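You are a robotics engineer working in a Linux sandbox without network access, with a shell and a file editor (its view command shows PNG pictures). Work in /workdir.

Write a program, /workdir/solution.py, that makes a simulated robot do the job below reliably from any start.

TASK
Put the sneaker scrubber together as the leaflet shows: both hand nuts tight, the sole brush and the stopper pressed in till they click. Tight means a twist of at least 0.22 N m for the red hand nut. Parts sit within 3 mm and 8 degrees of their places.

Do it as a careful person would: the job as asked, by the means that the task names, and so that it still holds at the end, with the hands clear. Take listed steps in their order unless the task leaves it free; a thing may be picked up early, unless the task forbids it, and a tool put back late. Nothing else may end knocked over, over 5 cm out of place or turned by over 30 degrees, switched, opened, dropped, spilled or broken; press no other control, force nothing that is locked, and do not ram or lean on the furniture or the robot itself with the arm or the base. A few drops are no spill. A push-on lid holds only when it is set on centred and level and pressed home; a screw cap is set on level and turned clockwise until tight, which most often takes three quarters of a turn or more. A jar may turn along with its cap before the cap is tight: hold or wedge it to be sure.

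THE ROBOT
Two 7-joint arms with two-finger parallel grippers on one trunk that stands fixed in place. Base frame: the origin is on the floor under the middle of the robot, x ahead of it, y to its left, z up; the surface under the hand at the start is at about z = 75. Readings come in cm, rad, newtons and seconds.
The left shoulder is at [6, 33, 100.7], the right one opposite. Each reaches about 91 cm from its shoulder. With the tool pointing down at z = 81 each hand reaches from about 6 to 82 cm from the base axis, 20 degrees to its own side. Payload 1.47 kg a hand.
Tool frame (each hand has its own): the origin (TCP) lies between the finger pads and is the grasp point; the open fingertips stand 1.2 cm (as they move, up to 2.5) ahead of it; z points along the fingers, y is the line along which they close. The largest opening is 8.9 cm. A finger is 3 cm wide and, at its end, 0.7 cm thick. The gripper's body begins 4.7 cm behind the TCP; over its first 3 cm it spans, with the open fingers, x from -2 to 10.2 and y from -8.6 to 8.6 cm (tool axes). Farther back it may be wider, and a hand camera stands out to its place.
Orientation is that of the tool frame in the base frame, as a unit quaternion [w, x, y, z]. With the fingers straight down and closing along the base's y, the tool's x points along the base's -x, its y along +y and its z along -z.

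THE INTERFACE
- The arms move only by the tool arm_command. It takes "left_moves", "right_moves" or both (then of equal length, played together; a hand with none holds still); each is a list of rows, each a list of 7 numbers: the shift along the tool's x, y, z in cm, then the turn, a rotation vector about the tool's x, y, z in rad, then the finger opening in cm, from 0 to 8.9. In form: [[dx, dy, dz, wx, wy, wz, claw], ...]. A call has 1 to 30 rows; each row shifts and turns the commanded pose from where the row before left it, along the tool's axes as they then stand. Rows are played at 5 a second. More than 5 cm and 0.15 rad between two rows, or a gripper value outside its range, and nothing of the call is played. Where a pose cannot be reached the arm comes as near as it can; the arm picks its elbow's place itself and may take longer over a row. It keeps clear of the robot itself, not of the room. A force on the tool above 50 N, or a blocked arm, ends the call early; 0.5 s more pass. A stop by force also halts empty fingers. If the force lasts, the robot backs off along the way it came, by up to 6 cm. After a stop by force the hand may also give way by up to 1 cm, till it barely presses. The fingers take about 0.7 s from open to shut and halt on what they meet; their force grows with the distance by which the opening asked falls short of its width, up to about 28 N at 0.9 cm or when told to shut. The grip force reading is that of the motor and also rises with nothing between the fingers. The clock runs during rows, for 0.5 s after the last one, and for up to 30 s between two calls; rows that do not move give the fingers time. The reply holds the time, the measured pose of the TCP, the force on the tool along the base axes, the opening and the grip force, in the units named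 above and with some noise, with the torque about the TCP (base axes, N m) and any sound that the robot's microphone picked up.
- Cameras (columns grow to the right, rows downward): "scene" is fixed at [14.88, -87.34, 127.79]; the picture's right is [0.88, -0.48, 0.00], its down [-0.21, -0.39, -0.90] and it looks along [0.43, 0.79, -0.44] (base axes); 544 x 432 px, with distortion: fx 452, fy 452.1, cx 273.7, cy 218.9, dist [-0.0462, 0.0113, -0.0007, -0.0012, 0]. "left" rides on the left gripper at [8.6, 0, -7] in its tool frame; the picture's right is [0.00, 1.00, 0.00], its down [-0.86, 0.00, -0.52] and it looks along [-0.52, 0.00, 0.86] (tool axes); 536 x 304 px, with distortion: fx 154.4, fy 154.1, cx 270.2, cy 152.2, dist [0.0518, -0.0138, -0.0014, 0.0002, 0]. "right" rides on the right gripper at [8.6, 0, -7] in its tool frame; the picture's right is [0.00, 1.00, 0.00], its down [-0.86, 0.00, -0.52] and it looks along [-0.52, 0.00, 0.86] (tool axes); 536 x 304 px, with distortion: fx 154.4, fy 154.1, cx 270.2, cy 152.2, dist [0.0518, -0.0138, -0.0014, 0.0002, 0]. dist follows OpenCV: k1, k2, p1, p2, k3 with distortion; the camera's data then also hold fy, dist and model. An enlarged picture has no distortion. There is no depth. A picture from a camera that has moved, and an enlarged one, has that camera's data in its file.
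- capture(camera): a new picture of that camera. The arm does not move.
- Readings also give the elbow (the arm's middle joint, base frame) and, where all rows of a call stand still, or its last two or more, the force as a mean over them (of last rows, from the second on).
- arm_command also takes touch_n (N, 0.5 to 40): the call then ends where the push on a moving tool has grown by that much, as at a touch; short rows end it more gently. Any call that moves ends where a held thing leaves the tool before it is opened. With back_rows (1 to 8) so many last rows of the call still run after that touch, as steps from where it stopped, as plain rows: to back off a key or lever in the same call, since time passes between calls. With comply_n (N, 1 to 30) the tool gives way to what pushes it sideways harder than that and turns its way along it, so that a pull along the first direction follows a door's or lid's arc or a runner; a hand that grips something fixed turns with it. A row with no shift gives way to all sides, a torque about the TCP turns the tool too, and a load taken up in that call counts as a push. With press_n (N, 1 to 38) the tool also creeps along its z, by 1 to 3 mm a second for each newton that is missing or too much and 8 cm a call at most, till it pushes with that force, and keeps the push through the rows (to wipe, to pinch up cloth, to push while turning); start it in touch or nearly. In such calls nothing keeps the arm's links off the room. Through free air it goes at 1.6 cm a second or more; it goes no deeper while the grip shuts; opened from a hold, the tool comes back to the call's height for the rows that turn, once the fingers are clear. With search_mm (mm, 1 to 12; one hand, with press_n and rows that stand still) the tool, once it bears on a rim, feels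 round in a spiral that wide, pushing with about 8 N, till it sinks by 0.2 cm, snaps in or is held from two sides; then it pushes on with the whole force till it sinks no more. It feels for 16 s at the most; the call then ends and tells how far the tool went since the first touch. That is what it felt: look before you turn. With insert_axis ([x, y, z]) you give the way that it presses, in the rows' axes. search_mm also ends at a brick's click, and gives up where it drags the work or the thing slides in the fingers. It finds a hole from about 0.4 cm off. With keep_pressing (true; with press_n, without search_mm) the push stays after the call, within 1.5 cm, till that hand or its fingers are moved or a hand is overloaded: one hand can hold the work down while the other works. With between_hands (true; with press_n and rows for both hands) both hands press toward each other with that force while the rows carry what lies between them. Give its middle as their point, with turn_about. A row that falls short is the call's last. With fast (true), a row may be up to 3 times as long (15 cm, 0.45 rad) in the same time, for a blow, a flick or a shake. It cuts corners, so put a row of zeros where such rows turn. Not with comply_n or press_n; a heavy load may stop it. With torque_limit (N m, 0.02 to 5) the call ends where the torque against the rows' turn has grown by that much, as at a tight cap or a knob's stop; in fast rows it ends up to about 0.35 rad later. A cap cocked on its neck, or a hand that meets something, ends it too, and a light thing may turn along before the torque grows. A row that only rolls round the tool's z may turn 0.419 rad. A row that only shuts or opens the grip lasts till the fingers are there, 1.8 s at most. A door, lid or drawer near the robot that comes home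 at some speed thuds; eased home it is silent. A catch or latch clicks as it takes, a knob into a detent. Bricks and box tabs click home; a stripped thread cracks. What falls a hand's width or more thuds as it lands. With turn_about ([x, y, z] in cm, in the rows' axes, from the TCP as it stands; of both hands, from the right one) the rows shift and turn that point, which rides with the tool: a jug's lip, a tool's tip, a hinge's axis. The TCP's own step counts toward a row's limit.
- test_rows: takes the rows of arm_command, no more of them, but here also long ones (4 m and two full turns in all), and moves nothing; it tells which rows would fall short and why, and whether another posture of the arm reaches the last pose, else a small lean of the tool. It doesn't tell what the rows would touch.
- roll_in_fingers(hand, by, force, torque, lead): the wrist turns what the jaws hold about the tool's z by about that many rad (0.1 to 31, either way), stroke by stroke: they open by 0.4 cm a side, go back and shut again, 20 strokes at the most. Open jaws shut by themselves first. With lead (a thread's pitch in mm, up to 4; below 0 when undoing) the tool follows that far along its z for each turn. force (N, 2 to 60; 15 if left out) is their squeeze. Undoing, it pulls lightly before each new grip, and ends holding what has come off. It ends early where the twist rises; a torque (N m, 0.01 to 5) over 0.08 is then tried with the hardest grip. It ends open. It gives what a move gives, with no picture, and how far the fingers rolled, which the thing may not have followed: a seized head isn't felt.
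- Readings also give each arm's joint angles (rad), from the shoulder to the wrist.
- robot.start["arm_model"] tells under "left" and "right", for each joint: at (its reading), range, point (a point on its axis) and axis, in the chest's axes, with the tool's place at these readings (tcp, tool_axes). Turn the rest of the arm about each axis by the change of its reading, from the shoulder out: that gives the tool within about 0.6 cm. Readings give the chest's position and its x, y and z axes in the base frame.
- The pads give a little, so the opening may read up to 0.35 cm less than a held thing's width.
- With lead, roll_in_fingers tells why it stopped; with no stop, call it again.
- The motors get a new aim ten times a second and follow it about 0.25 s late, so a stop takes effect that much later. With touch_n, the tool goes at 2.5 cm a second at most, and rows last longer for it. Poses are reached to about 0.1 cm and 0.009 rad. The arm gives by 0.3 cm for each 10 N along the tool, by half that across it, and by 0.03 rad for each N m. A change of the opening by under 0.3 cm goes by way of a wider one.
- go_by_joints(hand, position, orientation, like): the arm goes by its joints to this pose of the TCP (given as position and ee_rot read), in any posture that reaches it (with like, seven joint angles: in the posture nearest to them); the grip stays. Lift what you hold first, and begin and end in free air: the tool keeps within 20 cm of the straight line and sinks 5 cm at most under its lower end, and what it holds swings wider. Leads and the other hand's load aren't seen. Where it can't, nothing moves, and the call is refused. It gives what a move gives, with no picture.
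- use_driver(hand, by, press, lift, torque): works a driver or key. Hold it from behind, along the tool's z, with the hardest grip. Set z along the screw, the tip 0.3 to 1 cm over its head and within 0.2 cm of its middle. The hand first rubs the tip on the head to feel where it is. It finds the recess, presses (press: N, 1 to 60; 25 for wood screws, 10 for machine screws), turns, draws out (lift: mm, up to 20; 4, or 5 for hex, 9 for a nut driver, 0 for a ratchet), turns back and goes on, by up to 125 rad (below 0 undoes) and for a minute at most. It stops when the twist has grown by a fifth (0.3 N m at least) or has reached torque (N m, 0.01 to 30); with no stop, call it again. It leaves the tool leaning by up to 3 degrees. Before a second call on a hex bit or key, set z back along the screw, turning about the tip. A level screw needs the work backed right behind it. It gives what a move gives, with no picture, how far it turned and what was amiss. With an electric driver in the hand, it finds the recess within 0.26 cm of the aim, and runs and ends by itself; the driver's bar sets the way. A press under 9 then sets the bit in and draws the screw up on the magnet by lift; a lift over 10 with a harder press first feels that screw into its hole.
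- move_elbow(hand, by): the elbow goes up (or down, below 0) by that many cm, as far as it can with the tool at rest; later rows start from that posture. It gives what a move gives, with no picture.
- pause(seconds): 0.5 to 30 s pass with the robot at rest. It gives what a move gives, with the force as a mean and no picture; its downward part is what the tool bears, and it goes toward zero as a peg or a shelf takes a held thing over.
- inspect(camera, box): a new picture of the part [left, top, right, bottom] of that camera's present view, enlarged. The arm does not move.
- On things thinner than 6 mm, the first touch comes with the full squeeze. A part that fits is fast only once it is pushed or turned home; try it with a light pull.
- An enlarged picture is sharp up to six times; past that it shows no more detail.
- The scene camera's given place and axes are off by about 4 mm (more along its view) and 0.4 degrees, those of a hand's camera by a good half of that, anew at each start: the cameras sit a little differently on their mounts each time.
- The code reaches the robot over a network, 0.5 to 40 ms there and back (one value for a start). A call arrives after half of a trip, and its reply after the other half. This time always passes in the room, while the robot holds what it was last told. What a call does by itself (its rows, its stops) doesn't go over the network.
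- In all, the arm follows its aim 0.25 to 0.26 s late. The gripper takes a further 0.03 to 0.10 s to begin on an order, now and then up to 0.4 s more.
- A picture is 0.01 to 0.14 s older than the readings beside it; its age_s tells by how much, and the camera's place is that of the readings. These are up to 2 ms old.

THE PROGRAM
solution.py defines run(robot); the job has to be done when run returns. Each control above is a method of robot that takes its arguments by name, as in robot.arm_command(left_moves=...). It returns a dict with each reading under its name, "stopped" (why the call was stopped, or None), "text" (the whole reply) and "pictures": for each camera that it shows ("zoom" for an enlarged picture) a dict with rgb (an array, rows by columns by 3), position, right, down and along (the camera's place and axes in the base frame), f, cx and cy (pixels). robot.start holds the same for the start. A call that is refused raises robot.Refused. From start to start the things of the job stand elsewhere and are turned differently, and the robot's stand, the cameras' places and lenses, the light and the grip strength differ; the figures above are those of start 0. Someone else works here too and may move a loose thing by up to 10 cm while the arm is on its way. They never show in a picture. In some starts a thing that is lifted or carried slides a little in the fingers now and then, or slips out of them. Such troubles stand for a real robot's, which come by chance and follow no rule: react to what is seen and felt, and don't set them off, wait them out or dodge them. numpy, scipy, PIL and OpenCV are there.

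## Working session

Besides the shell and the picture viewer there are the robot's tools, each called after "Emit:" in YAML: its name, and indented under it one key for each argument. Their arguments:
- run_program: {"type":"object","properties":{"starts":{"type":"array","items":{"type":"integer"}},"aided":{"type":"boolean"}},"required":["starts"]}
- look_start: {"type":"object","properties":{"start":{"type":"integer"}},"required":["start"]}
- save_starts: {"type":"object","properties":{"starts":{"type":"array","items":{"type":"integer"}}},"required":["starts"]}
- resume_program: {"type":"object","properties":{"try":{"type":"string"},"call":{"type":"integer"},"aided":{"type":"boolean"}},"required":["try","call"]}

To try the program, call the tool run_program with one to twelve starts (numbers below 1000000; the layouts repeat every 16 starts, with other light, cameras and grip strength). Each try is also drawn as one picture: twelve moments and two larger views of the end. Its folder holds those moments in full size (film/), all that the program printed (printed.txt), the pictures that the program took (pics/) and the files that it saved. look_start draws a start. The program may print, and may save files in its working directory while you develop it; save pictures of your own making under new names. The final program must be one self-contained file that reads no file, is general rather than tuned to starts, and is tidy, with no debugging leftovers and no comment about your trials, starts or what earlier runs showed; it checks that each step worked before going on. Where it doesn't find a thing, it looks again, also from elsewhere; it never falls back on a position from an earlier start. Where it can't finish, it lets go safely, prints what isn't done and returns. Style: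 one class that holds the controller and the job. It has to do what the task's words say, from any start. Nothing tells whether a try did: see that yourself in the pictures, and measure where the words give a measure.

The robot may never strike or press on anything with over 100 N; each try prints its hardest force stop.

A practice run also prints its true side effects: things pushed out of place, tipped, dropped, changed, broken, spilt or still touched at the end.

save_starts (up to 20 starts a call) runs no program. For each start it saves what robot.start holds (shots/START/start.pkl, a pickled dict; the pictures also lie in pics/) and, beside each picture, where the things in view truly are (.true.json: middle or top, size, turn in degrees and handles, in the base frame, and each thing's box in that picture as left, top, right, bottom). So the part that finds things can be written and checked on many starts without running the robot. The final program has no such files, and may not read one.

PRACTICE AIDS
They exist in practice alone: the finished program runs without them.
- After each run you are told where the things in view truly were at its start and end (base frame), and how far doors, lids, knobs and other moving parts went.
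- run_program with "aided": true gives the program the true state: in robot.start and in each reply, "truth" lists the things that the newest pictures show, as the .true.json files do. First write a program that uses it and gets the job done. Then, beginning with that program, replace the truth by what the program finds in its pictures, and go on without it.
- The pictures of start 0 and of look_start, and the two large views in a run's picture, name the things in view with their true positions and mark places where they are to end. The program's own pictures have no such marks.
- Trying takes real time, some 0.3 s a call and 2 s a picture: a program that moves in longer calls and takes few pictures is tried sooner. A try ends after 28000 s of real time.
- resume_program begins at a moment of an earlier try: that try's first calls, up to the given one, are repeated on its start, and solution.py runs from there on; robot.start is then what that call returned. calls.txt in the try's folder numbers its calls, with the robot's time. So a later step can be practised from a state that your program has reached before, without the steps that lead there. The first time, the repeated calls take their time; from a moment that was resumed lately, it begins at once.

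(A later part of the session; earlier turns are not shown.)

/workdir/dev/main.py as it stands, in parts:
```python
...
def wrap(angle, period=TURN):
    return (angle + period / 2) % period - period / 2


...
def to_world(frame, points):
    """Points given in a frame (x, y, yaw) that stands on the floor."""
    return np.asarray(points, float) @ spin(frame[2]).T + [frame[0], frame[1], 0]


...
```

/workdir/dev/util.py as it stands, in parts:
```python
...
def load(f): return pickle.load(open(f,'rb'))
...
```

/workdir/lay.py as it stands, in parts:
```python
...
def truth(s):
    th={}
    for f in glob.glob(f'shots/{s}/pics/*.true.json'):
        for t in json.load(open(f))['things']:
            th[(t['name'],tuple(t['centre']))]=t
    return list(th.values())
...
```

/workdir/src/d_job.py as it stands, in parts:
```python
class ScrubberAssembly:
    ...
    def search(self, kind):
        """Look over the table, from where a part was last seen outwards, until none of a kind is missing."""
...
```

Emit:
run_program:
  starts: [27,28,30,20,18,19]
  aided: true

```text
start 27: the program ran to its end; ended at 1053 s after 582 calls; force stops 0; side effects: none; picture: runs/016_start27/film.png
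truly, at the start (base frame, cm): scrubber base middle [66.0, -1.0, 85.0], turned -90.0 degrees; orange splash ring middle [46.1, -7.9, 75.5], turned 25.0 degrees; orange splash ring middle [82.4, 31.2, 75.5], turned 77.0 degrees; black brush middle [72.9, 21.4, 76.6], turned -98.0 degrees; black brush middle [75.7, -34.0, 76.6], turned 180.0 degrees; yellow brush middle [48.8, -23.6, 76.6], turned -87.0 degrees; yellow brush middle [53.8, 42.6, 76.6], turned 119.0 degrees; blue spacer middle [49.1, 9.3, 75.9], turned 41.0 degrees; white brush middle [45.2, 18.5, 76.6], turned -106.0 degrees; white brush middle [62.4, -28.3, 76.6], turned -131.0 degrees; steel clamp ring middle [55.0, -3.0, 75.4], turned 84.0 degrees; steel clamp ring middle [63.9, 37.4, 75.4], turned -176.0 degrees; red hand nut middle [55.6, -14.6, 76.2], turned 73.0 degrees; red hand nut middle [77.8, -16.1, 76.2], turned -133.0 degrees; green sole brush middle [44.9, 0.8, 76.5], turned -1.0 degrees; grey drain stopper middle [55.2, 9.2, 76.2], turned -153.0 degrees
truly, at the end (base frame, cm): scrubber base middle [66.0, -1.0, 85.0], turned -90.0 degrees; orange splash ring middle [66.0, -10.2, 80.9], turned 30.0 degrees; orange splash ring middle [66.0, 8.2, 80.9], turned 29.0 degrees; black brush middle [66.0, 8.2, 83.0], turned -151.0 degrees; black brush middle [66.0, -10.2, 83.0], turned -151.0 degrees; yellow brush middle [66.0, -10.2, 86.2], turned -90.0 degrees; yellow brush middle [66.0, 8.2, 86.2], turned 90.0 degrees; blue spacer middle [66.0, 8.2, 88.7], turned 28.0 degrees; blue spacer middle [66.0, -10.2, 88.7], turned -89.0 degrees; white brush middle [66.0, 8.2, 91.2], turned -153.0 degrees; white brush middle [66.0, -10.2, 91.2], turned -91.0 degrees; steel clamp ring middle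 [66.1, -10.2, 93.2], turned 89.0 degrees; steel clamp ring middle [66.1, 8.2, 93.1], turned 149.0 degrees; red hand nut middle [66.0, 8.2, 94.7], turned 33.0 degrees; red hand nut middle [66.0, -10.2, 94.7], turned 141.0 degrees; green sole brush middle [67.4, -1.0, 81.5], turned 90.0 degrees
sole brush: it is not where it was
The scrubber is assembled.

start 28: the program crashed; ended at 62 s after 40 calls; force stops 0; side effects: none; picture: runs/016_start28/film.png
truly, at the start (base frame, cm): scrubber base middle [49.6, -6.6, 85.0], turned 96.0 degrees; orange splash ring middle [36.5, -4.3, 75.5], turned -180.0 degrees; orange splash ring middle [55.6, 16.6, 75.5], turned -108.0 degrees; black brush middle [65.1, 32.3, 76.6], turned 44.0 degrees; black brush middle [38.3, -41.4, 76.6], turned 105.0 degrees; yellow brush middle [51.9, -41.8, 76.6], turned 142.0 degrees; yellow brush middle [49.7, 35.4, 76.6], turned -49.0 degrees; blue spacer middle [38.0, 10.6, 75.9], turned 8.0 degrees; blue spacer middle [62.2, -13.4, 75.9], turned 95.0 degrees; white brush middle [28.6, 22.5, 76.6], turned -91.0 degrees; white brush middle [49.4, -30.8, 76.6], turned -89.0 degrees; steel clamp ring middle [63.7, -36.9, 75.4], turned 73.0 degrees; steel clamp ring middle [40.4, 20.7, 75.4], turned -93.0 degrees; red hand nut middle [36.2, -11.5, 76.2], turned 94.0 degrees; red hand nut middle [61.5, 3.0, 76.2], turned -42.0 degrees; green sole brush middle [32.6, 3.2, 76.5], turned -71.0 degrees
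truly, at the end (base frame, cm): scrubber base middle [49.6, -6.6, 85.0], turned 96.0 degrees; orange splash ring middle [36.5, -4.3, 75.5], turned -180.0 degrees; orange splash ring middle [55.6, 16.6, 75.5], turned -108.0 degrees; black brush middle [65.1, 32.3, 76.6], turned 44.0 degrees; black brush middle [38.3, -41.4, 76.6], turned 105.0 degrees; yellow brush middle [51.9, -41.8, 76.6], turned 142.0 degrees; yellow brush middle [49.7, 35.4, 76.6], turned -49.0 degrees; blue spacer middle [38.0, 10.6, 75.9], turned 8.0 degrees; blue spacer middle [62.2, -13.4, 75.9], turned 95.0 degrees; white brush middle [28.6, 22.5, 76.6], turned -91.0 degrees; white brush middle [49.4, -30.8, 76.6], turned -89.0 degrees; steel clamp ring middle [63.7, -36.9, 75.4], turned 73.0 degrees; steel clamp ring middle [40.4, 20.7, 75.4], turned -93.0 degrees; red hand nut middle [36.2, -11.5, 76.2], turned 94.0 degrees; red hand nut middle [61.5, 3.0, 76.2], turned -42.0 degrees; green sole brush middle [32.6, 3.2, 76.5], turned -71.0 degrees
Traceback (most recent call last):
  File "solution.py", line 994, in run
    job.work()
    ~~~~~~~~^^
  File "solution.py", line 981, in work
    if self.install(*self.todo[0]):
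       ~~~~~~~~~~~~^^^^^^^^^^^^^^^
  File "solution.py", line 1018, in g
    try: r = f(s, *a, **k)
             ~^^^^^^^^^^^^
  File "solution.py", line 966, in install
    self.survey()
    ~~~~~~~~~~~^^
  File "solution.py", line 617, in survey
    self.wall, self.clutter = find_wall(tiles, self.parts), find_clutter(tiles, self.parts)
                              ~~~~~~~~~^^^^^^^^^^^^^^^^^^^
  File "solution.py", line 302, in find_wall
    straight = -field.real.mean(0) * (y > max(part.at[1] for part in parts))
                                          ~~~^^^^^^^^^^^^^^^^^^^^^^^^^^^^^^
ValueError: max() iterable argument is empty

start 30: the program ran to its end; ended at 806 s after 525 calls; force stops 0; side effects: none; picture: runs/016_start30/film.png
truly, at the start (base frame, cm): scrubber base middle [66.6, -7.5, 85.0], turned -90.0 degrees; orange splash ring middle [43.1, -15.7, 75.5], turned 62.0 degrees; orange splash ring middle [63.3, 20.6, 75.5], turned -153.0 degrees; black brush middle [52.2, 16.7, 76.6], turned -82.0 degrees; black brush middle [52.6, -19.5, 76.6], turned 90.0 degrees; yellow brush middle [55.0, -38.9, 76.6], turned -32.0 degrees; yellow brush middle [56.7, 33.1, 76.6], turned -139.0 degrees; blue spacer middle [80.8, 17.3, 75.9], turned 21.0 degrees; blue spacer middle [45.0, -39.1, 75.9], turned -31.0 degrees; white brush middle [51.1, 5.0, 76.6], turned 51.0 degrees; white brush middle [70.7, -46.1, 76.6], turned -38.0 degrees; steel clamp ring middle [71.4, -30.4, 75.4], turned 166.0 degrees; steel clamp ring middle [71.6, 18.2, 75.4], turned -40.0 degrees; red hand nut middle [42.0, 4.3, 76.2], turned -28.0 degrees; red hand nut middle [77.8, -16.0, 76.2], turned 126.0 degrees; green sole brush middle [51.8, -8.4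, 76.5], turned -96.0 degrees
truly, at the end (base frame, cm): scrubber base middle [66.5, -7.5, 85.0], turned -90.0 degrees; orange splash ring middle [66.5, -16.7, 80.9], turned 30.0 degrees; orange splash ring middle [66.5, 1.7, 80.9], turned -150.0 degrees; black brush middle [66.5, 1.7, 83.0], turned -90.0 degrees; black brush middle [66.6, -16.7, 83.0], turned 88.0 degrees; yellow brush middle [66.6, -16.7, 86.2], turned -30.0 degrees; yellow brush middle [66.5, 1.7, 86.2], turned -151.0 degrees; blue spacer middle [80.8, 17.3, 75.9], turned 21.0 degrees; blue spacer middle [45.0, -39.1, 75.9], turned -31.0 degrees; white brush middle [51.1, 5.0, 76.6], turned 51.0 degrees; white brush middle [70.7, -46.1, 76.6], turned -38.0 degrees; steel clamp ring middle [71.4, -30.4, 75.4], turned 166.0 degrees; steel clamp ring middle [71.6, 18.2, 75.4], turned -40.0 degrees; red hand nut middle [42.0, 4.3, 76.2], turned -28.0 degrees; red hand nut middle [77.8, -16.0, 76.2], turned 126.0 degrees; green sole brush middle [67.9, -7.5, 81.5], turned -90.0 degrees
orange ring: it does not go down the spindle
yellow brush: it does not go down the spindle
yellow brush: none is in sight
yellow brush: none is in sight
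yellow brush: none is in sight
yellow brush: none is in sight
yellow brush: none is in sight
yellow brush: none is in sight
yellow brush: none is in sight
Not done: yellow brush, blue spacer, blue spacer, white brush, white brush, steel ring, steel ring, hand nut, hand nut

start 20: the program ran to its end; ended at 880 s after 602 calls; force stops 0; side effects: none; picture: runs/016_start20/film.png
truly, at the start (base frame, cm): scrubber base middle [55.0, 1.1, 85.0], turned -98.0 degrees; orange splash ring middle [31.8, -13.3, 75.5], turned 0.0 degrees; orange splash ring middle [60.3, 22.4, 75.5], turned -173.0 degrees; black brush middle [52.7, 33.7, 76.6], turned -28.0 degrees; black brush middle [46.0, -34.5, 76.6], turned -113.0 degrees; yellow brush middle [62.5, -23.6, 76.6], turned 96.0 degrees; yellow brush middle [79.3, 25.8, 76.6], turned -76.0 degrees; blue spacer middle [67.9, -0.4, 75.9], turned 148.0 degrees; blue spacer middle [60.4, -44.1, 75.9], turned 25.0 degrees; white brush middle [32.9, 27.8, 76.6], turned 16.0 degrees; white brush middle [50.1, -23.3, 76.6], turned -107.0 degrees; steel clamp ring middle [39.6, -20.6, 75.4], turned -2.0 degrees; steel clamp ring middle [36.2, 16.9, 75.4], turned 97.0 degrees; red hand nut middle [42.7, 11.9, 76.2], turned -157.0 degrees; red hand nut middle [70.3, -34.6, 76.2], turned 62.0 degrees; green sole brush middle [38.8, 3.4, 76.5], turned -41.0 degrees
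truly, at the end (base frame, cm): scrubber base middle [54.8, 1.2, 85.0], turned -98.0 degrees; orange splash ring middle [53.6, -7.9, 80.9], turned 21.0 degrees; orange splash ring middle [56.0, 10.3, 80.9], turned 145.0 degrees; black brush middle [56.1, 10.4, 83.0], turned -37.0 degrees; black brush middle [53.6, -7.9, 83.0], turned -99.0 degrees; yellow brush middle [53.6, -7.9, 86.2], turned 143.0 degrees; yellow brush middle [56.1, 10.3, 86.2], turned -158.0 degrees; blue spacer middle [56.0, 10.3, 88.7], turned -159.0 degrees; blue spacer middle [53.6, -7.9, 88.7], turned 82.0 degrees; white brush middle [56.1, 10.3, 91.2], turned -41.0 degrees; white brush middle [53.6, -7.9, 91.2], turned -97.0 degrees; steel clamp ring middle [39.6, -20.6, 75.4], turned -2.0 degrees; steel clamp ring middle [36.2, 16.9, 75.4], turned 97.0 degrees; red hand nut middle [42.7, 11.9, 76.2], turned -157.0 degrees; red hand nut middle [70.3, -34.6, 76.2], turned 62.0 degrees; green sole brush middle [56.2, 1.0, 81.5], turned 82.0 degrees
white brush: it does not go down the spindle
white brush: none is in sight
white brush: none is in sight
white brush: none is in sight
white brush: none is in sight
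white brush: none is in sight
white brush: none is in sight
white brush: none is in sight
Not done: white brush, steel ring, steel ring, hand nut, hand nut

start 18: the program ran to its end; ended at 1078 s after 596 calls; force stops 0; side effects: none; picture: runs/016_start18/film.png
truly, at the start (base frame, cm): scrubber base middle [66.3, -7.2, 85.0], turned -93.0 degrees; orange splash ring middle [54.7, 7.6, 75.5], turned -103.0 degrees; orange splash ring middle [59.3, 38.8, 75.5], turned -178.0 degrees; black brush middle [59.4, 22.5, 76.6], turned -111.0 degrees; black brush middle [55.1, -29.3, 76.6], turned 11.0 degrees; yellow brush middle [39.0, -16.1, 76.6], turned 96.0 degrees; yellow brush middle [45.7, 41.1, 76.6], turned 79.0 degrees; blue spacer middle [37.1, 19.6, 75.9], turned -134.0 degrees; blue spacer middle [73.1, -29.1, 75.9], turned -45.0 degrees; white brush middle [45.9, 22.3, 76.6], turned -80.0 degrees; white brush middle [42.5, -38.0, 76.6], turned -11.0 degrees; steel clamp ring middle [50.1, -5.9, 75.4], turned -24.0 degrees; steel clamp ring middle [72.0, 32.5, 75.4], turned 121.0 degrees; red hand nut middle [41.5, 30.7, 76.2], turned -6.0 degrees; red hand nut middle [55.0, -19.3, 76.2], turned -105.0 degrees; green sole brush middle [42.4, 5.8, 76.5], turned 68.0 degrees
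truly, at the end (base frame, cm): scrubber base middle [66.3, -7.2, 85.0], turned -93.0 degrees; orange splash ring middle [65.8, -16.4, 80.9], turned -153.0 degrees; orange splash ring middle [66.7, 2.0, 80.9], turned 147.0 degrees; black brush middle [66.7, 1.9, 83.0], turned -152.0 degrees; black brush middle [65.9, -16.4, 83.0], turned 26.0 degrees; yellow brush middle [65.8, -16.4, 86.2], turned 87.0 degrees; yellow brush middle [66.7, 2.0, 86.2], turned 27.0 degrees; blue spacer middle [66.8, 2.0, 88.7], turned -154.0 degrees; blue spacer middle [65.9, -16.4, 88.7], turned -34.0 degrees; white brush middle [66.7, 2.0, 91.2], turned -94.0 degrees; white brush middle [65.9, -16.4, 91.2], turned 26.0 degrees; steel clamp ring middle [65.9, -16.5, 93.2], turned -33.0 degrees; steel clamp ring middle [66.8, 1.9, 93.1], turned 87.0 degrees; red hand nut middle [66.7, 2.0, 94.7], turned -106.0 degrees; red hand nut middle [65.8, -16.4, 94.7], turned -174.0 degrees; green sole brush middle [67.7, -7.3, 81.5], turned 87.0 degrees
yellow brush: the grip missed
blue spacer: it does not go down the spindle
The scrubber is assembled.

start 19: the program ran to its end; ended at 168 s after 116 calls; force stops 0; side effects: none; picture: runs/016_start19/film.png
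truly, at the start (base frame, cm): scrubber base middle [64.4, -3.0, 85.0], turned -94.0 degrees; orange splash ring middle [49.6, 7.5, 75.5], turned -84.0 degrees; orange splash ring middle [76.2, 17.4, 75.5], turned 132.0 degrees; black brush middle [62.6, 20.8, 76.6], turned 6.0 degrees; black brush middle [56.2, -45.0, 76.6], turned 90.0 degrees; yellow brush middle [46.8, -30.8, 76.6], turned -66.0 degrees; yellow brush middle [53.0, 33.4, 76.6], turned -130.0 degrees; blue spacer middle [64.6, 32.0, 75.9], turned -173.0 degrees; blue spacer middle [65.5, -42.7, 75.9], turned 36.0 degrees; white brush middle [49.7, 16.3, 76.6], turned -84.0 degrees; white brush middle [66.4, -27.0, 76.6], turned -123.0 degrees; steel clamp ring middle [52.8, -1.1, 75.4], turned 159.0 degrees; steel clamp ring middle [84.2, 24.8, 75.4], turned 149.0 degrees; red hand nut middle [42.0, 17.7, 76.2], turned -169.0 degrees; red hand nut middle [79.6, -44.9, 76.2], turned -31.0 degrees; green sole brush middle [49.1, -15.9, 76.5], turned -17.0 degrees
truly, at the end (base frame, cm): scrubber base middle [64.4, -3.0, 85.0], turned -94.0 degrees; orange splash ring middle [49.6, 7.5, 75.5], turned -84.0 degrees; orange splash ring middle [76.2, 17.4, 75.5], turned 132.0 degrees; black brush middle [62.6, 20.8, 76.6], turned 6.0 degrees; black brush middle [56.2, -45.0, 76.6], turned 90.0 degrees; yellow brush middle [46.8, -30.8, 76.6], turned -66.0 degrees; yellow brush middle [53.0, 33.4, 76.6], turned -130.0 degrees; blue spacer middle [64.6, 32.0, 75.9], turned -173.0 degrees; blue spacer middle [65.5, -42.7, 75.9], turned 36.0 degrees; white brush middle [49.7, 16.3, 76.6], turned -84.0 degrees; white brush middle [66.4, -27.0, 76.6], turned -123.0 degrees; steel clamp ring middle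 [52.8, -1.1, 75.4], turned 159.0 degrees; steel clamp ring middle [84.2, 24.8, 75.4], turned 149.0 degrees; red hand nut middle [42.0, 17.7, 76.2], turned -169.0 degrees; red hand nut middle [79.6, -44.9, 76.2], turned -31.0 degrees; green sole brush middle [53.3, -12.3, 76.5], turned -19.0 degrees
stopper: the grip missed
sole brush: it is not where it was
sole brush: no hand has a free way
sole brush: no hand has a free way
sole brush: no hand has a free way
sole brush: no hand has a free way
sole brush: no hand has a free way
sole brush: no hand has a free way
sole brush: no hand has a free way
Not done: sole brush, orange ring, orange ring, black brush, black brush, yellow brush, yellow brush, blue spacer, blue spacer, white brush, white brush, steel ring, steel ring, hand nut, hand nut
```

```bash
cd /workdir; for d in runs/016_start30 runs/016_start20 runs/016_start18; do echo == $d; grep -v "TOUCH" $d/log.txt | grep -B12 -A1 "does not go down" | cut -c1-130; done; cat runs/016_start28/log.txt | cut -c1-200; cat moved.txt
```

```text
== runs/016_start30
  169.0 #107 route orange ring left cost 0.6 tilt/pick/put [ 45. -85. -83.]
  172.0 #109   spot orange ring [63.35 20.55 75.  ] [-0.06  0.06  0.  ] yaw 27.2 score 0.64
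  183.2 #115   spot orange ring [66.69  1.7  96.11] [-0.03 -0.01  0.  ] yaw 29.3 score 0.57
  184.5 #116   line_up [ 0.1   0.04 95.79] F [ 0.3 -0.3 -0.4] w 4.75 q [ 0.34  0.5  -0.07  1.5   0.94  1.   -1.64]
  188.0 #117      stop at [-0.03  0.04 92.51] F [-2.6  0.6 -0.7]
  190.5 #119      stop at [ 0.05  0.05 92.72] F [-3.2  2.3  0.7]
  192.9 #121      stop at [-0.01 -0.01 92.75] F [-1.2  2.  -0.1]
  195.5 #123      stop at [-0.03  0.05 92.59] F [-2.5  2.5  0.4]
  197.8 #125      stop at [ 0.01 -0.04 92.84] F [-2.8  2.2  0.4]
  200.5 #127      stop at [-0.02  0.01 92.78] F [-2.6  2.4  0.1]
  203.0 #129      stop at [-0.04  0.05 92.67] F [-1.5  2.3 -0.4]
  205.5 #131      stop at [ 0.07  0.02 92.95] F [-3.4  2.6  0.1]
  206.8 #132 !!! SETBACK in thread it does not go down the spindle
          fit_base [ 0.   -0.    0.02] 99.0
--
  370.1 #235 route yellow brush left cost 1.2 tilt/pick/put [45. 50. 39.]
  373.0 #237   spot yellow brush [56.73 33.07 75.  ] [-0.04 -0.03  0.  ] yaw -18.7 score 0.61
  384.8 #243   spot yellow brush [66.69  1.71 96.02] [-0.1  -0.14  0.  ] yaw 29.1 score 0.39
  386.1 #244   line_up [ 0.08  0.01 95.71] F [-0.1 -0.3 -0.4] w 3.36 q [-1.74 -0.92  1.98  1.33  0.09  1.03  1.23]
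  394.1 #246      stop at [-0.02 -0.08 85.29] F [-0.2  0.8  1.4]
  396.5 #248      stop at [ 0.02 -0.06 85.28] F [-1.6  0.2  1.1]
  398.9 #250      stop at [-0.01 -0.05 85.31] F [ 0.3 -0.3  0.6]
  401.2 #252      stop at [-0.01 -0.06 85.3 ] F [-0.3 -0.7  0. ]
  403.5 #254      stop at [-0.01 -0.1  85.51] F [ 0.1 -1.2 -1.9]
  406.1 #256      stop at [-0.03 -0.08 85.31] F [-0.8 -1.2 -0.1]
  408.4 #258      stop at [-0.01 -0.1  85.53] F [-1.5  0.7 -1.6]
  410.6 #260      stop at [-0.03 -0.08 85.88] F [-0.9 -2.8 -0.1]
  411.9 #261 !!! SETBACK in thread it does not go down the spindle
          fit_base [-0.03  0.04  0.28] 76.0
== runs/016_start20
  449.2 #283 route white brush left cost 0.0 tilt/pick/put [45. 95. 40.]
  452.1 #285   spot white brush [32.86 27.77 75.  ] [0.05 0.03 0.  ] yaw 15.8 score 0.61
  463.9 #291   spot white brush [56.24 10.25 96.01] [ 0.06 -0.01  0.  ] yaw 18.0 score 0.39
  465.3 #292   line_up [-0.   -0.03 95.74] F [ 0.4 -0.1 -0.4] w 3.33 q [-1.21 -0.95  1.54  1.94  0.28  0.91  1.09]
  471.2 #294      stop at [ 0.02  0.   89.92] F [ 0.  -0.4  1. ]
  473.5 #296      stop at [ 0.04 -0.05 89.92] F [-0.1 -0.1 -0.2]
  475.8 #298      stop at [ 0.02 -0.01 89.94] F [-0.3  0.1 -1.1]
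  478.3 #300      stop at [ 0.04 -0.02 89.95] F [-0.5  0.3  0.7]
  480.8 #302      stop at [ 0.06 -0.03 89.95] F [0.1 0.7 0.8]
  483.2 #304      stop at [ 0.04 -0.04 89.94] F [-0.5 -0.5  1.5]
  485.6 #306      stop at [ 0.03 -0.04 90.23] F [-0.6  0.2 -0.9]
  487.8 #308      stop at [ 0.03 -0.05 90.54] F [-0.2 -1.3  0.2]
  489.1 #309 !!! SETBACK in thread it does not go down the spindle
          fit_base [-0.11  0.03  0.61] 79.0
== runs/016_start18
  372.6 #233 route blue spacer right cost -0.8 tilt/pick/put [45. 15. 28.]
  375.6 #235   spot blue spacer [ 73.1  -29.12  75.  ] [-0.13 -0.03  0.  ] yaw 14.7 score 0.58
  386.4 #241   spot blue spacer [ 65.89 -16.32  96.02] [-0.04  0.01  0.  ] yaw 27.5 score 0.50
  387.7 #242   line_up [-0.09 -0.01 95.77] F [-1.   0.  -0.8] w 2.78 q [-0.48  0.16  0.8   2.19  0.47  0.07 -0.67]
  391.2 #243      stop at [-0.12 -0.01 92.56] F [-2.7 -1.3  1.4]
  393.4 #245      stop at [-0.03 -0.02 92.8 ] F [-3.1 -1.2  0.4]
  395.9 #247      stop at [-0.02 -0.03 92.88] F [-4.5 -1.8  0.7]
  398.4 #249      stop at [ 0.   -0.02 92.97] F [-3.8 -1.   0.4]
  400.7 #251      stop at [ 0.12 -0.03 93.33] F [-2.4 -1.4  0.8]
  403.6 #253      stop at [-0.12 -0.01 92.65] F [-2.9 -1.1  0.4]
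  405.8 #255      stop at [ 0.03 -0.04 93.07] F [-4.  -2.   0.8]
  408.4 #257      stop at [ 0.08  0.17 93.42] F [-1.  -0.5  0.7]
  409.7 #258 !!! SETBACK in thread it does not go down the spindle
          fit_base [ 0.08 -0.03 -0.01] 83.0
          fit_base [ 0.03 -0.16  0.06] 130.125
   61.9 #40 base [49.53 -6.66  1.68] leaflet [67.5 -7.5  0. ] {'left': array([ 0.02,  0.01, -0.45, -0.  , -0.  ,  0.  ]), 'right': array([-0.11, -0.3 ,  0.14, -0.  , -0.  , -0.  ])}
   61.9 #40 []
27 blue spacer [80.51 -2.81] base [65.99 -1.01  4.71] leaf [84.  -4.  -0.1] gap 2.2
28 sole brush [39.92 -0.22] base [49.56 -6.66  1.68] leaf [67.5 -7.5  0. ] gap -1.9
2 480
```

```bash
cd /workdir && grep -E "spot.*9[56]\.[0-9]* *\]" runs/016_start30/log.txt runs/016_start20/log.txt runs/016_start18/log.txt | cut -c9-140; python3 -m dev.show 016_start30 3 1.1 115 243 016_start20:291 016_start18:241 016_start20:270 016_start30:222
```

```text
_start30/log.txt:  147.9 #93   spot orange ring [ 66.63 -16.69  96.  ] [-0.04 -0.03  0.  ] yaw -29.8 score 0.52
_start30/log.txt:  183.2 #115   spot orange ring [66.69  1.7  96.11] [-0.03 -0.01  0.  ] yaw 29.3 score 0.57
_start30/log.txt:  246.1 #155   spot orange ring [66.6   1.69 95.98] [-0.03  0.    0.  ] yaw -29.9 score 0.57
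_start30/log.txt:  279.6 #177   spot black brush [ 66.58 -16.78  95.95] [-0.   -0.05  0.  ] yaw -28.9 score 0.44
_start30/log.txt:  316.7 #199   spot black brush [66.56  1.66 95.99] [ 0.03 -0.    0.  ] yaw -29.1 score 0.50
_start30/log.txt:  351.6 #221   spot yellow brush [ 66.58 -16.72  95.99] [ 0.04 -0.01  0.  ] yaw -29.6 score 0.51
_start30/log.txt:  384.8 #243   spot yellow brush [66.69  1.71 96.02] [-0.1  -0.14  0.  ] yaw 29.1 score 0.39
_start20/log.txt:  154.9 #93   spot orange ring [53.62 -8.   95.95] [-0.06 -0.06  0.  ] yaw 21.4 score 0.57
_start20/log.txt:  190.1 #115   spot orange ring [56.37 10.27 96.04] [-0.06  0.01  0.  ] yaw 22.0 score 0.60
_start20/log.txt:  225.9 #137   spot black brush [53.57 -7.92 96.02] [-0.07 -0.05  0.  ] yaw 23.1 score 0.47
_start20/log.txt:  260.6 #159   spot black brush [56.26 10.3  96.  ] [ 0.06 -0.    0.  ] yaw 21.0 score 0.48
_start20/log.txt:  295.0 #181   spot yellow brush [53.59 -7.97 95.99] [0.08 0.   0.  ] yaw 21.0 score 0.51
_start20/log.txt:  330.0 #203   spot yellow brush [56.29 10.26 96.07] [-0.03  0.04  0.  ] yaw 21.2 score 0.57
_start20/log.txt:  366.3 #225   spot blue spacer [53.64 -8.   95.98] [-0.02 -0.08  0.  ] yaw 22.1 score 0.54
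_start20/log.txt:  399.5 #247   spot blue spacer [56.22 10.27 96.04] [ 0.04 -0.01  0.  ] yaw 23.1 score 0.44
_start20/log.txt:  431.7 #269   spot white brush [53.61 -7.94 96.04] [-0.03 -0.09  0.  ] yaw 19.7 score 0.43
_start20/log.txt:  463.9 #291   spot white brush [56.24 10.25 96.01] [ 0.06 -0.01  0.  ] yaw 18.0 score 0.39
_start18/log.txt:  155.3 #93   spot orange ring [ 65.83 -16.45  96.11] [0.02 0.03 0.  ] yaw 27.1 score 0.49
_start18/log.txt:  191.3 #115   spot orange ring [66.61  1.85 95.93] [0.01 0.06 0.  ] yaw 28.2 score 0.57
_start18/log.txt:  225.8 #137   spot black brush [ 65.81 -16.34  95.93] [0.02 0.02 0.  ] yaw 29.9 score 0.41
_start18/log.txt:  260.8 #159   spot black brush [66.85  2.04 95.9 ] [ 0.04 -0.06  0.  ] yaw 24.2 score 0.47
_start18/log.txt:  317.4 #197   spot yellow brush [ 65.87 -16.51  95.97] [0.02 0.03 0.  ] yaw 27.0 score 0.47
_start18/log.txt:  353.0 #219   spot yellow brush [66.67  1.99 96.04] [0.   0.03 0.  ] yaw 26.4 score 0.49
_start18/log.txt:  386.4 #241   spot blue spacer [ 65.89 -16.32  96.02] [-0.04  0.01  0.  ] yaw 27.5 score 0.50
_start18/log.txt:  448.4 #281   spot blue spacer [ 65.81 -16.38  95.93] [-0.01  0.04  0.  ] yaw 28.0 score 0.49
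_start18/log.txt:  480.4 #303   spot blue spacer [66.78  1.95 96.1 ] [-0.01  0.03  0.  ] yaw 27.8 score 0.53
_start18/log.txt:  513.9 #325   spot white brush [ 65.84 -16.31  96.02] [-0.    0.04  0.  ] yaw 26.9 score 0.45
_start18/log.txt:  545.3 #347   spot white brush [66.86  1.95 96.04] [0.01 0.05 0.  ] yaw 27.0 score 0.35
_start18/log.txt:  575.7 #369   spot steel ring [ 65.93 -16.36  96.05] [-0.01  0.04  0.  ] yaw 25.3 score 0.40
_start18/log.txt:  604.4 #390   spot steel ring [66.65  2.07 95.91] [0.05 0.   0.  ] yaw 26.5 score 0.41
_start18/log.txt:  630.9 #411   spot hand nut [ 65.76 -16.41  96.  ] [-0.12  0.03  0.  ] yaw 134.1 score 0.81
_start18/log.txt:  849.9 #497   spot hand nut [66.68  1.88 96.07] [-0.07 -0.02  0.  ] yaw 84.1 score 0.94Traceback (most recent call last):
  File "<frozen runpy>", line 203, in _run_module_as_main
  File "<frozen runpy>", line 88, in _run_code
  File "/workdir/dev/show.py", line 8, in <module>
    v=load(f'{dd}/v{int(n):04d}.pkl');im=np.uint8(255*(v['rgb'][...,::-1]/255.)**.7);sc=float(sys.argv[3])
  File "/workdir/dev/util.py", line 5, in load
    def load(f): return pickle.load(open(f,'rb'))
                                    ~~~~^^^^^^^^
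FileNotFoundError: [Errno 2] No such file or directory: 'runs/016_start20/v0270.pkl'
```

View /workdir/m1.png

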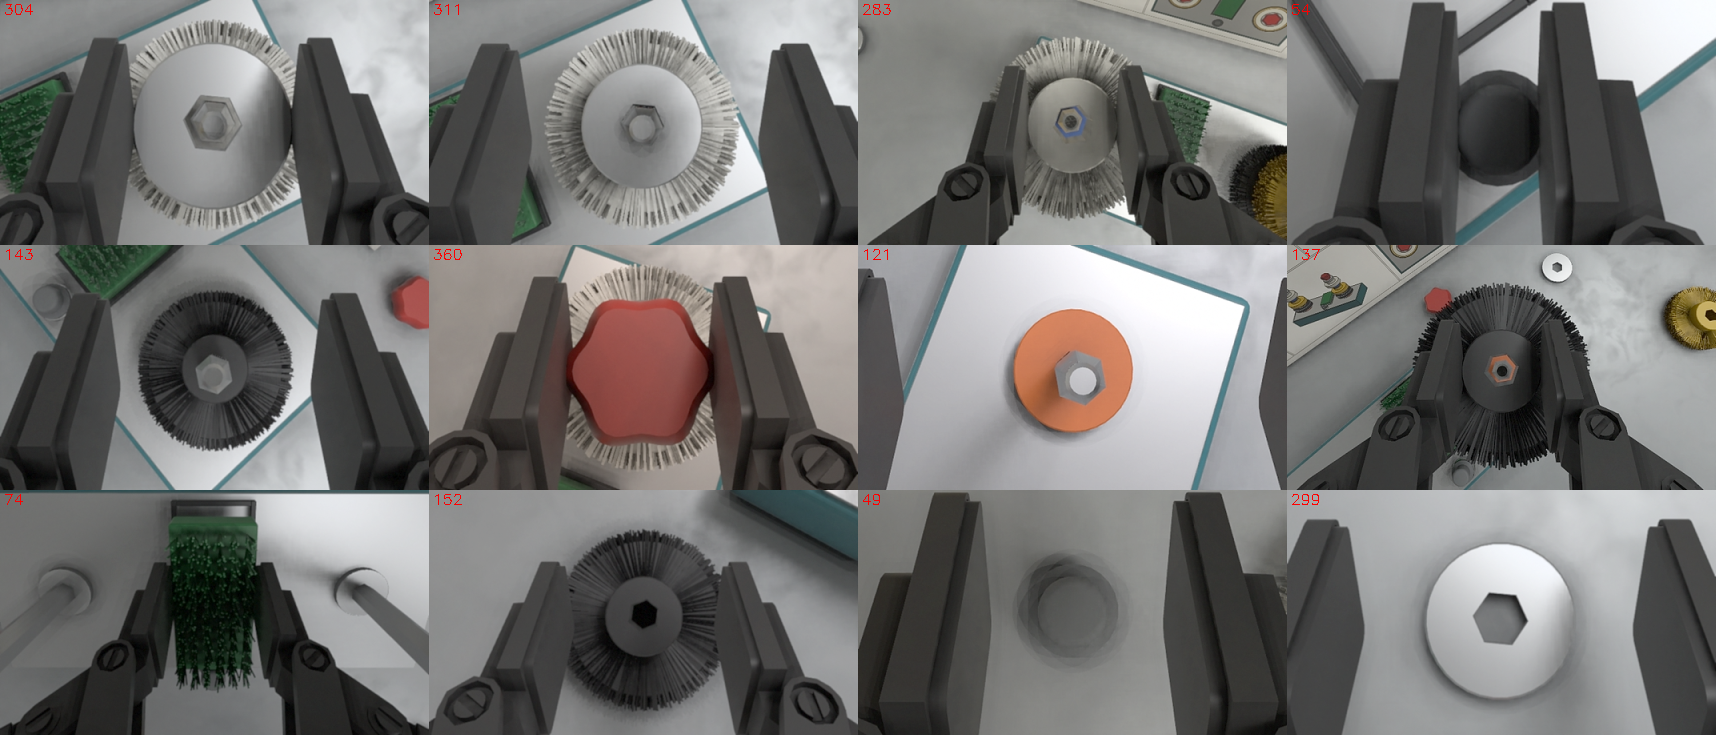

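```bash
cd /workdir && python3 -m dev.show 016_start30 4 0.85 115 243 016_start20:291 016_start18:241 155 221 016_start20:269 016_start18:281; python3 - <<'E'
import pickle,numpy as np
for d,ns in (('30',(115,155,243,221)),('20',(291,269)),('18',(241,281))):
    for n in ns:
        v=pickle.load(open(f'/workdir/runs/016_start{d}/v{n:04d}.pkl','rb'));s=pickle.load(open(f'/workdir/runs/016_start{d}/s{n:04d}.pkl','rb'))
        print(d,n,s[1].round(2),[(t['name'],t['centre'],t['yaw'],t['tilt']) for t in v['truth'] if t['centre'][2]>95 or 'base' in t['name']])
E
```

```text
30 115 [66.69  1.7  96.11] [('scrubber base', [66.6, -7.5, 85.0], -90.0, 0), ('orange splash ring', [66.7, 1.6, 96.6], -151.0, 0)]
30 155 [66.6   1.69 95.98] [('scrubber base', [66.6, -7.5, 85.0], -90.0, 0), ('orange splash ring', [66.6, 1.6, 96.5], -151.0, 0)]
30 243 [66.69  1.71 96.02] [('scrubber base', [66.6, -7.5, 85.0], -90.0, 0), ('yellow brush', [66.6, 1.6, 96.9], -150.0, 2)]
30 221 [ 66.58 -16.72  95.99] [('scrubber base', [66.6, -7.5, 85.0], -90.0, 0), ('yellow brush', [66.6, -16.7, 97.6], -30.0, 0)]
20 291 [56.24 10.25 96.01] [('scrubber base', [55.0, 1.1, 85.0], -98.0, 0), ('white brush', [56.3, 10.3, 97.3], -42.0, 0)]
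20 269 [53.61 -7.94 96.04] [('scrubber base', [55.0, 1.1, 85.0], -98.0, 0), ('white brush', [53.6, -8.0, 97.6], -99.0, 0)]
18 241 [ 65.89 -16.32  96.02] [('scrubber base', [66.3, -7.2, 85.0], -93.0, 0), ('blue spacer', [66.0, -16.3, 96.9], -33.0, 0)]
18 281 [ 65.81 -16.38  95.93] [('scrubber base', [66.3, -7.2, 85.0], -93.0, 0), ('blue spacer', [66.0, -16.3, 96.8], -32.0, 0)]
```

View /workdir/m1.png

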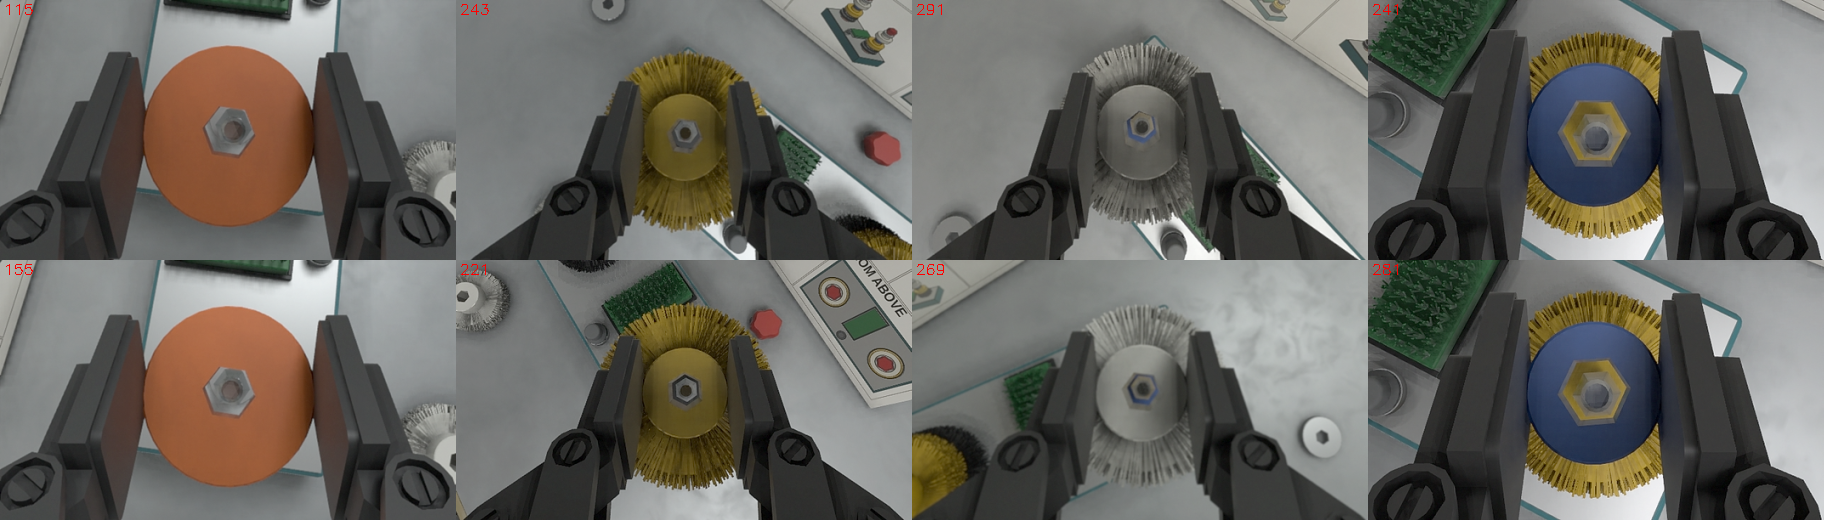

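```bash
cd /workdir && python3 - <<'E'
import re,glob,pickle,numpy as np
from dev.main import *
np.set_printoptions(precision=2,suppress=True,linewidth=170)
A=[]
for d in sorted(glob.glob('runs/01[46]*')):
    f=sorted(glob.glob(d+'/state*.pkl'))
    if not f: continue
    base=pickle.load(open(f[0],'rb'))['base'];T=to_world(base,[[9.2,0,0],[-9.2,0,0]])[:,:2]
    tr=[t for t in pickle.load(open(d+'/truth.pkl','rb')) if 'base' in t['name']][0]
    print(d,base[:2],np.degrees(wrap(base[2])).round(1),tr['centre'],tr['yaw'])
    e1=None;n=0
    for l in open(d+'/log.txt'):
        m=re.search(r'spot (.*?) \[(.*?)\] \[(.*?)\]',l)
        if m:
            p=np.array(m.group(2).split(),float)
            if p[2]>95.2: e1=min(p[:2]-T,key=np.linalg.norm);c=np.array(m.group(3).split(),float)[:2];n=0;k=m.group(1)
        m=re.search(r'line_up \[(.*?)\]',l)
        if m: e2=np.array(m.group(1).split(),float)[:2]
        n+='TOUCH' in l
        m=re.search(r'thread \[(.*?)\] F \[(.*?)\]',l)
        if m and e1 is not None:
            A.append([*e1,*e2,*np.array(m.group(1).split(),float)[:2],*np.array(m.group(2).split(),float)[:2],*c,n]);e1=None
            if n>1: print('   ',k,np.array(A[-1]))
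A=np.array(A);print(len(A),A.mean(0),A.std(0));print(np.corrcoef(A[:,0:10:2].T));print(np.corrcoef(A[:,1:10:2].T))
E
grep -A22 "#239" runs/016_start18/calls.txt | head -0; sed -n 115,119p runs/016_start30/calls.txt; grep -A8 "#116" runs/016_start30/log.txt | cut -c1-100;  grep -A16 "#242" runs/016_start18/log.txt | cut -c1-100
```

```text
runs/014_start16 [69.96 -5.74] -95.1 [69.9, -5.7, 85.0] -95.0
runs/014_start17 [67.62 -1.06] -84.4 [67.6, -1.1, 85.0] -84.0
runs/014_start20 [54.97  1.16] -98.1 [55.0, 1.1, 85.0] -98.0
runs/014_start23 [48.51 -9.16] -88.3 [48.5, -9.2, 85.0] -89.0
runs/014_start25 [61.02 -5.99] -90.0 [61.0, -6.0, 85.0] -90.0
runs/014_start27 [65.99 -1.01] -90.0 [66.0, -1.0, 85.0] -90.0
runs/014_start28 [49.56 -6.66] 96.0 [49.6, -6.6, 85.0] 96.0
runs/014_start30 [66.58 -7.54] -90.0 [66.6, -7.5, 85.0] -90.0
runs/016_start18 [66.3  -7.23] -92.8 [66.3, -7.2, 85.0] -93.0
runs/016_start19 [64.38 -3.02] -93.9 [64.4, -3.0, 85.0] -94.0
runs/016_start20 [54.96  1.14] -98.4 [55.0, 1.1, 85.0] -98.0
runs/016_start27 [65.99 -1.  ] -90.0 [66.0, -1.0, 85.0] -90.0
runs/016_start30 [66.59 -7.54] -90.0 [66.6, -7.5, 85.0] -90.0
126 [ 0.    0.   -0.01  0.   -0.02 -0.01 -0.88  0.01  0.   -0.    0.28] [0.06 0.05 0.06 0.05 0.04 0.05 1.4  1.4  0.05 0.05 0.45]
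[[ 1.    0.69  0.31 -0.25  0.06]
 [ 0.69  1.    0.29 -0.28  0.08]
 [ 0.31  0.29  1.    0.14  0.37]
 [-0.25 -0.28  0.14  1.    0.19]
 [ 0.06  0.08  0.37  0.19  1.  ]]
[[ 1.    0.57 -0.01 -0.27 -0.11]
 [ 0.57  1.    0.07 -0.15 -0.04]
 [-0.01  0.07  1.    0.59  0.42]
 [-0.27 -0.15  0.59  1.    0.33]
 [-0.11 -0.04  0.42  0.33  1.  ]]
115 183.2 s inspect
116 184.5 s arm_command
117 188.0 s arm_command
118 189.1 s arm_command
119 190.5 s arm_command
  184.5 #116   line_up [ 0.1   0.04 95.79] F [ 0.3 -0.3 -0.4] w 4.75 q [ 0.34  0.5  -0.07  1.5   0.9
  184.5 #117    > arm_command ['stopped in row 15 (left hand): TOUCH']
  188.0 #117      stop at [-0.03  0.04 92.51] F [-2.6  0.6 -0.7]
  189.1 #119    > arm_command ['stopped in row 4 (left hand): TOUCH']
  190.5 #119      stop at [ 0.05  0.05 92.72] F [-3.2  2.3  0.7]
  191.6 #121    > arm_command ['stopped in row 4 (left hand): TOUCH']
  192.9 #121      stop at [-0.01 -0.01 92.75] F [-1.2  2.  -0.1]
  194.0 #123    > arm_command ['stopped in row 5 (left hand): TOUCH']
  195.5 #123      stop at [-0.03  0.05 92.59] F [-2.5  2.5  0.4]
  387.7 #242   line_up [-0.09 -0.01 95.77] F [-1.   0.  -0.8] w 2.78 q [-0.48  0.16  0.8   2.19  0.4
  387.7 #243    > arm_command ['stopped in row 15 (right hand): TOUCH']
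  391.2 #243      stop at [-0.12 -0.01 92.56] F [-2.7 -1.3  1.4]
  392.3 #245    > arm_command ['stopped in row 3 (right hand): TOUCH']
  393.4 #245      stop at [-0.03 -0.02 92.8 ] F [-3.1 -1.2  0.4]
  394.5 #247    > arm_command ['stopped in row 4 (right hand): TOUCH']
  395.9 #247      stop at [-0.02 -0.03 92.88] F [-4.5 -1.8  0.7]
  397.1 #249    > arm_command ['stopped in row 4 (right hand): TOUCH']
  398.4 #249      stop at [ 0.   -0.02 92.97] F [-3.8 -1.   0.4]
  399.6 #251    > arm_command ['stopped in row 3 (right hand): TOUCH']
  400.7 #251      stop at [ 0.12 -0.03 93.33] F [-2.4 -1.4  0.8]
  401.9 #253    > arm_command ['stopped in row 6 (right hand): TOUCH']
  403.6 #253      stop at [-0.12 -0.01 92.65] F [-2.9 -1.1  0.4]
  404.8 #255    > arm_command ['stopped in row 3 (right hand): TOUCH']
  405.8 #255      stop at [ 0.03 -0.04 93.07] F [-4.  -2.   0.8]
  407.0 #257    > arm_command ['stopped in row 4 (right hand): TOUCH']
  408.4 #257      stop at [ 0.08  0.17 93.42] F [-1.  -0.5  0.7]
```

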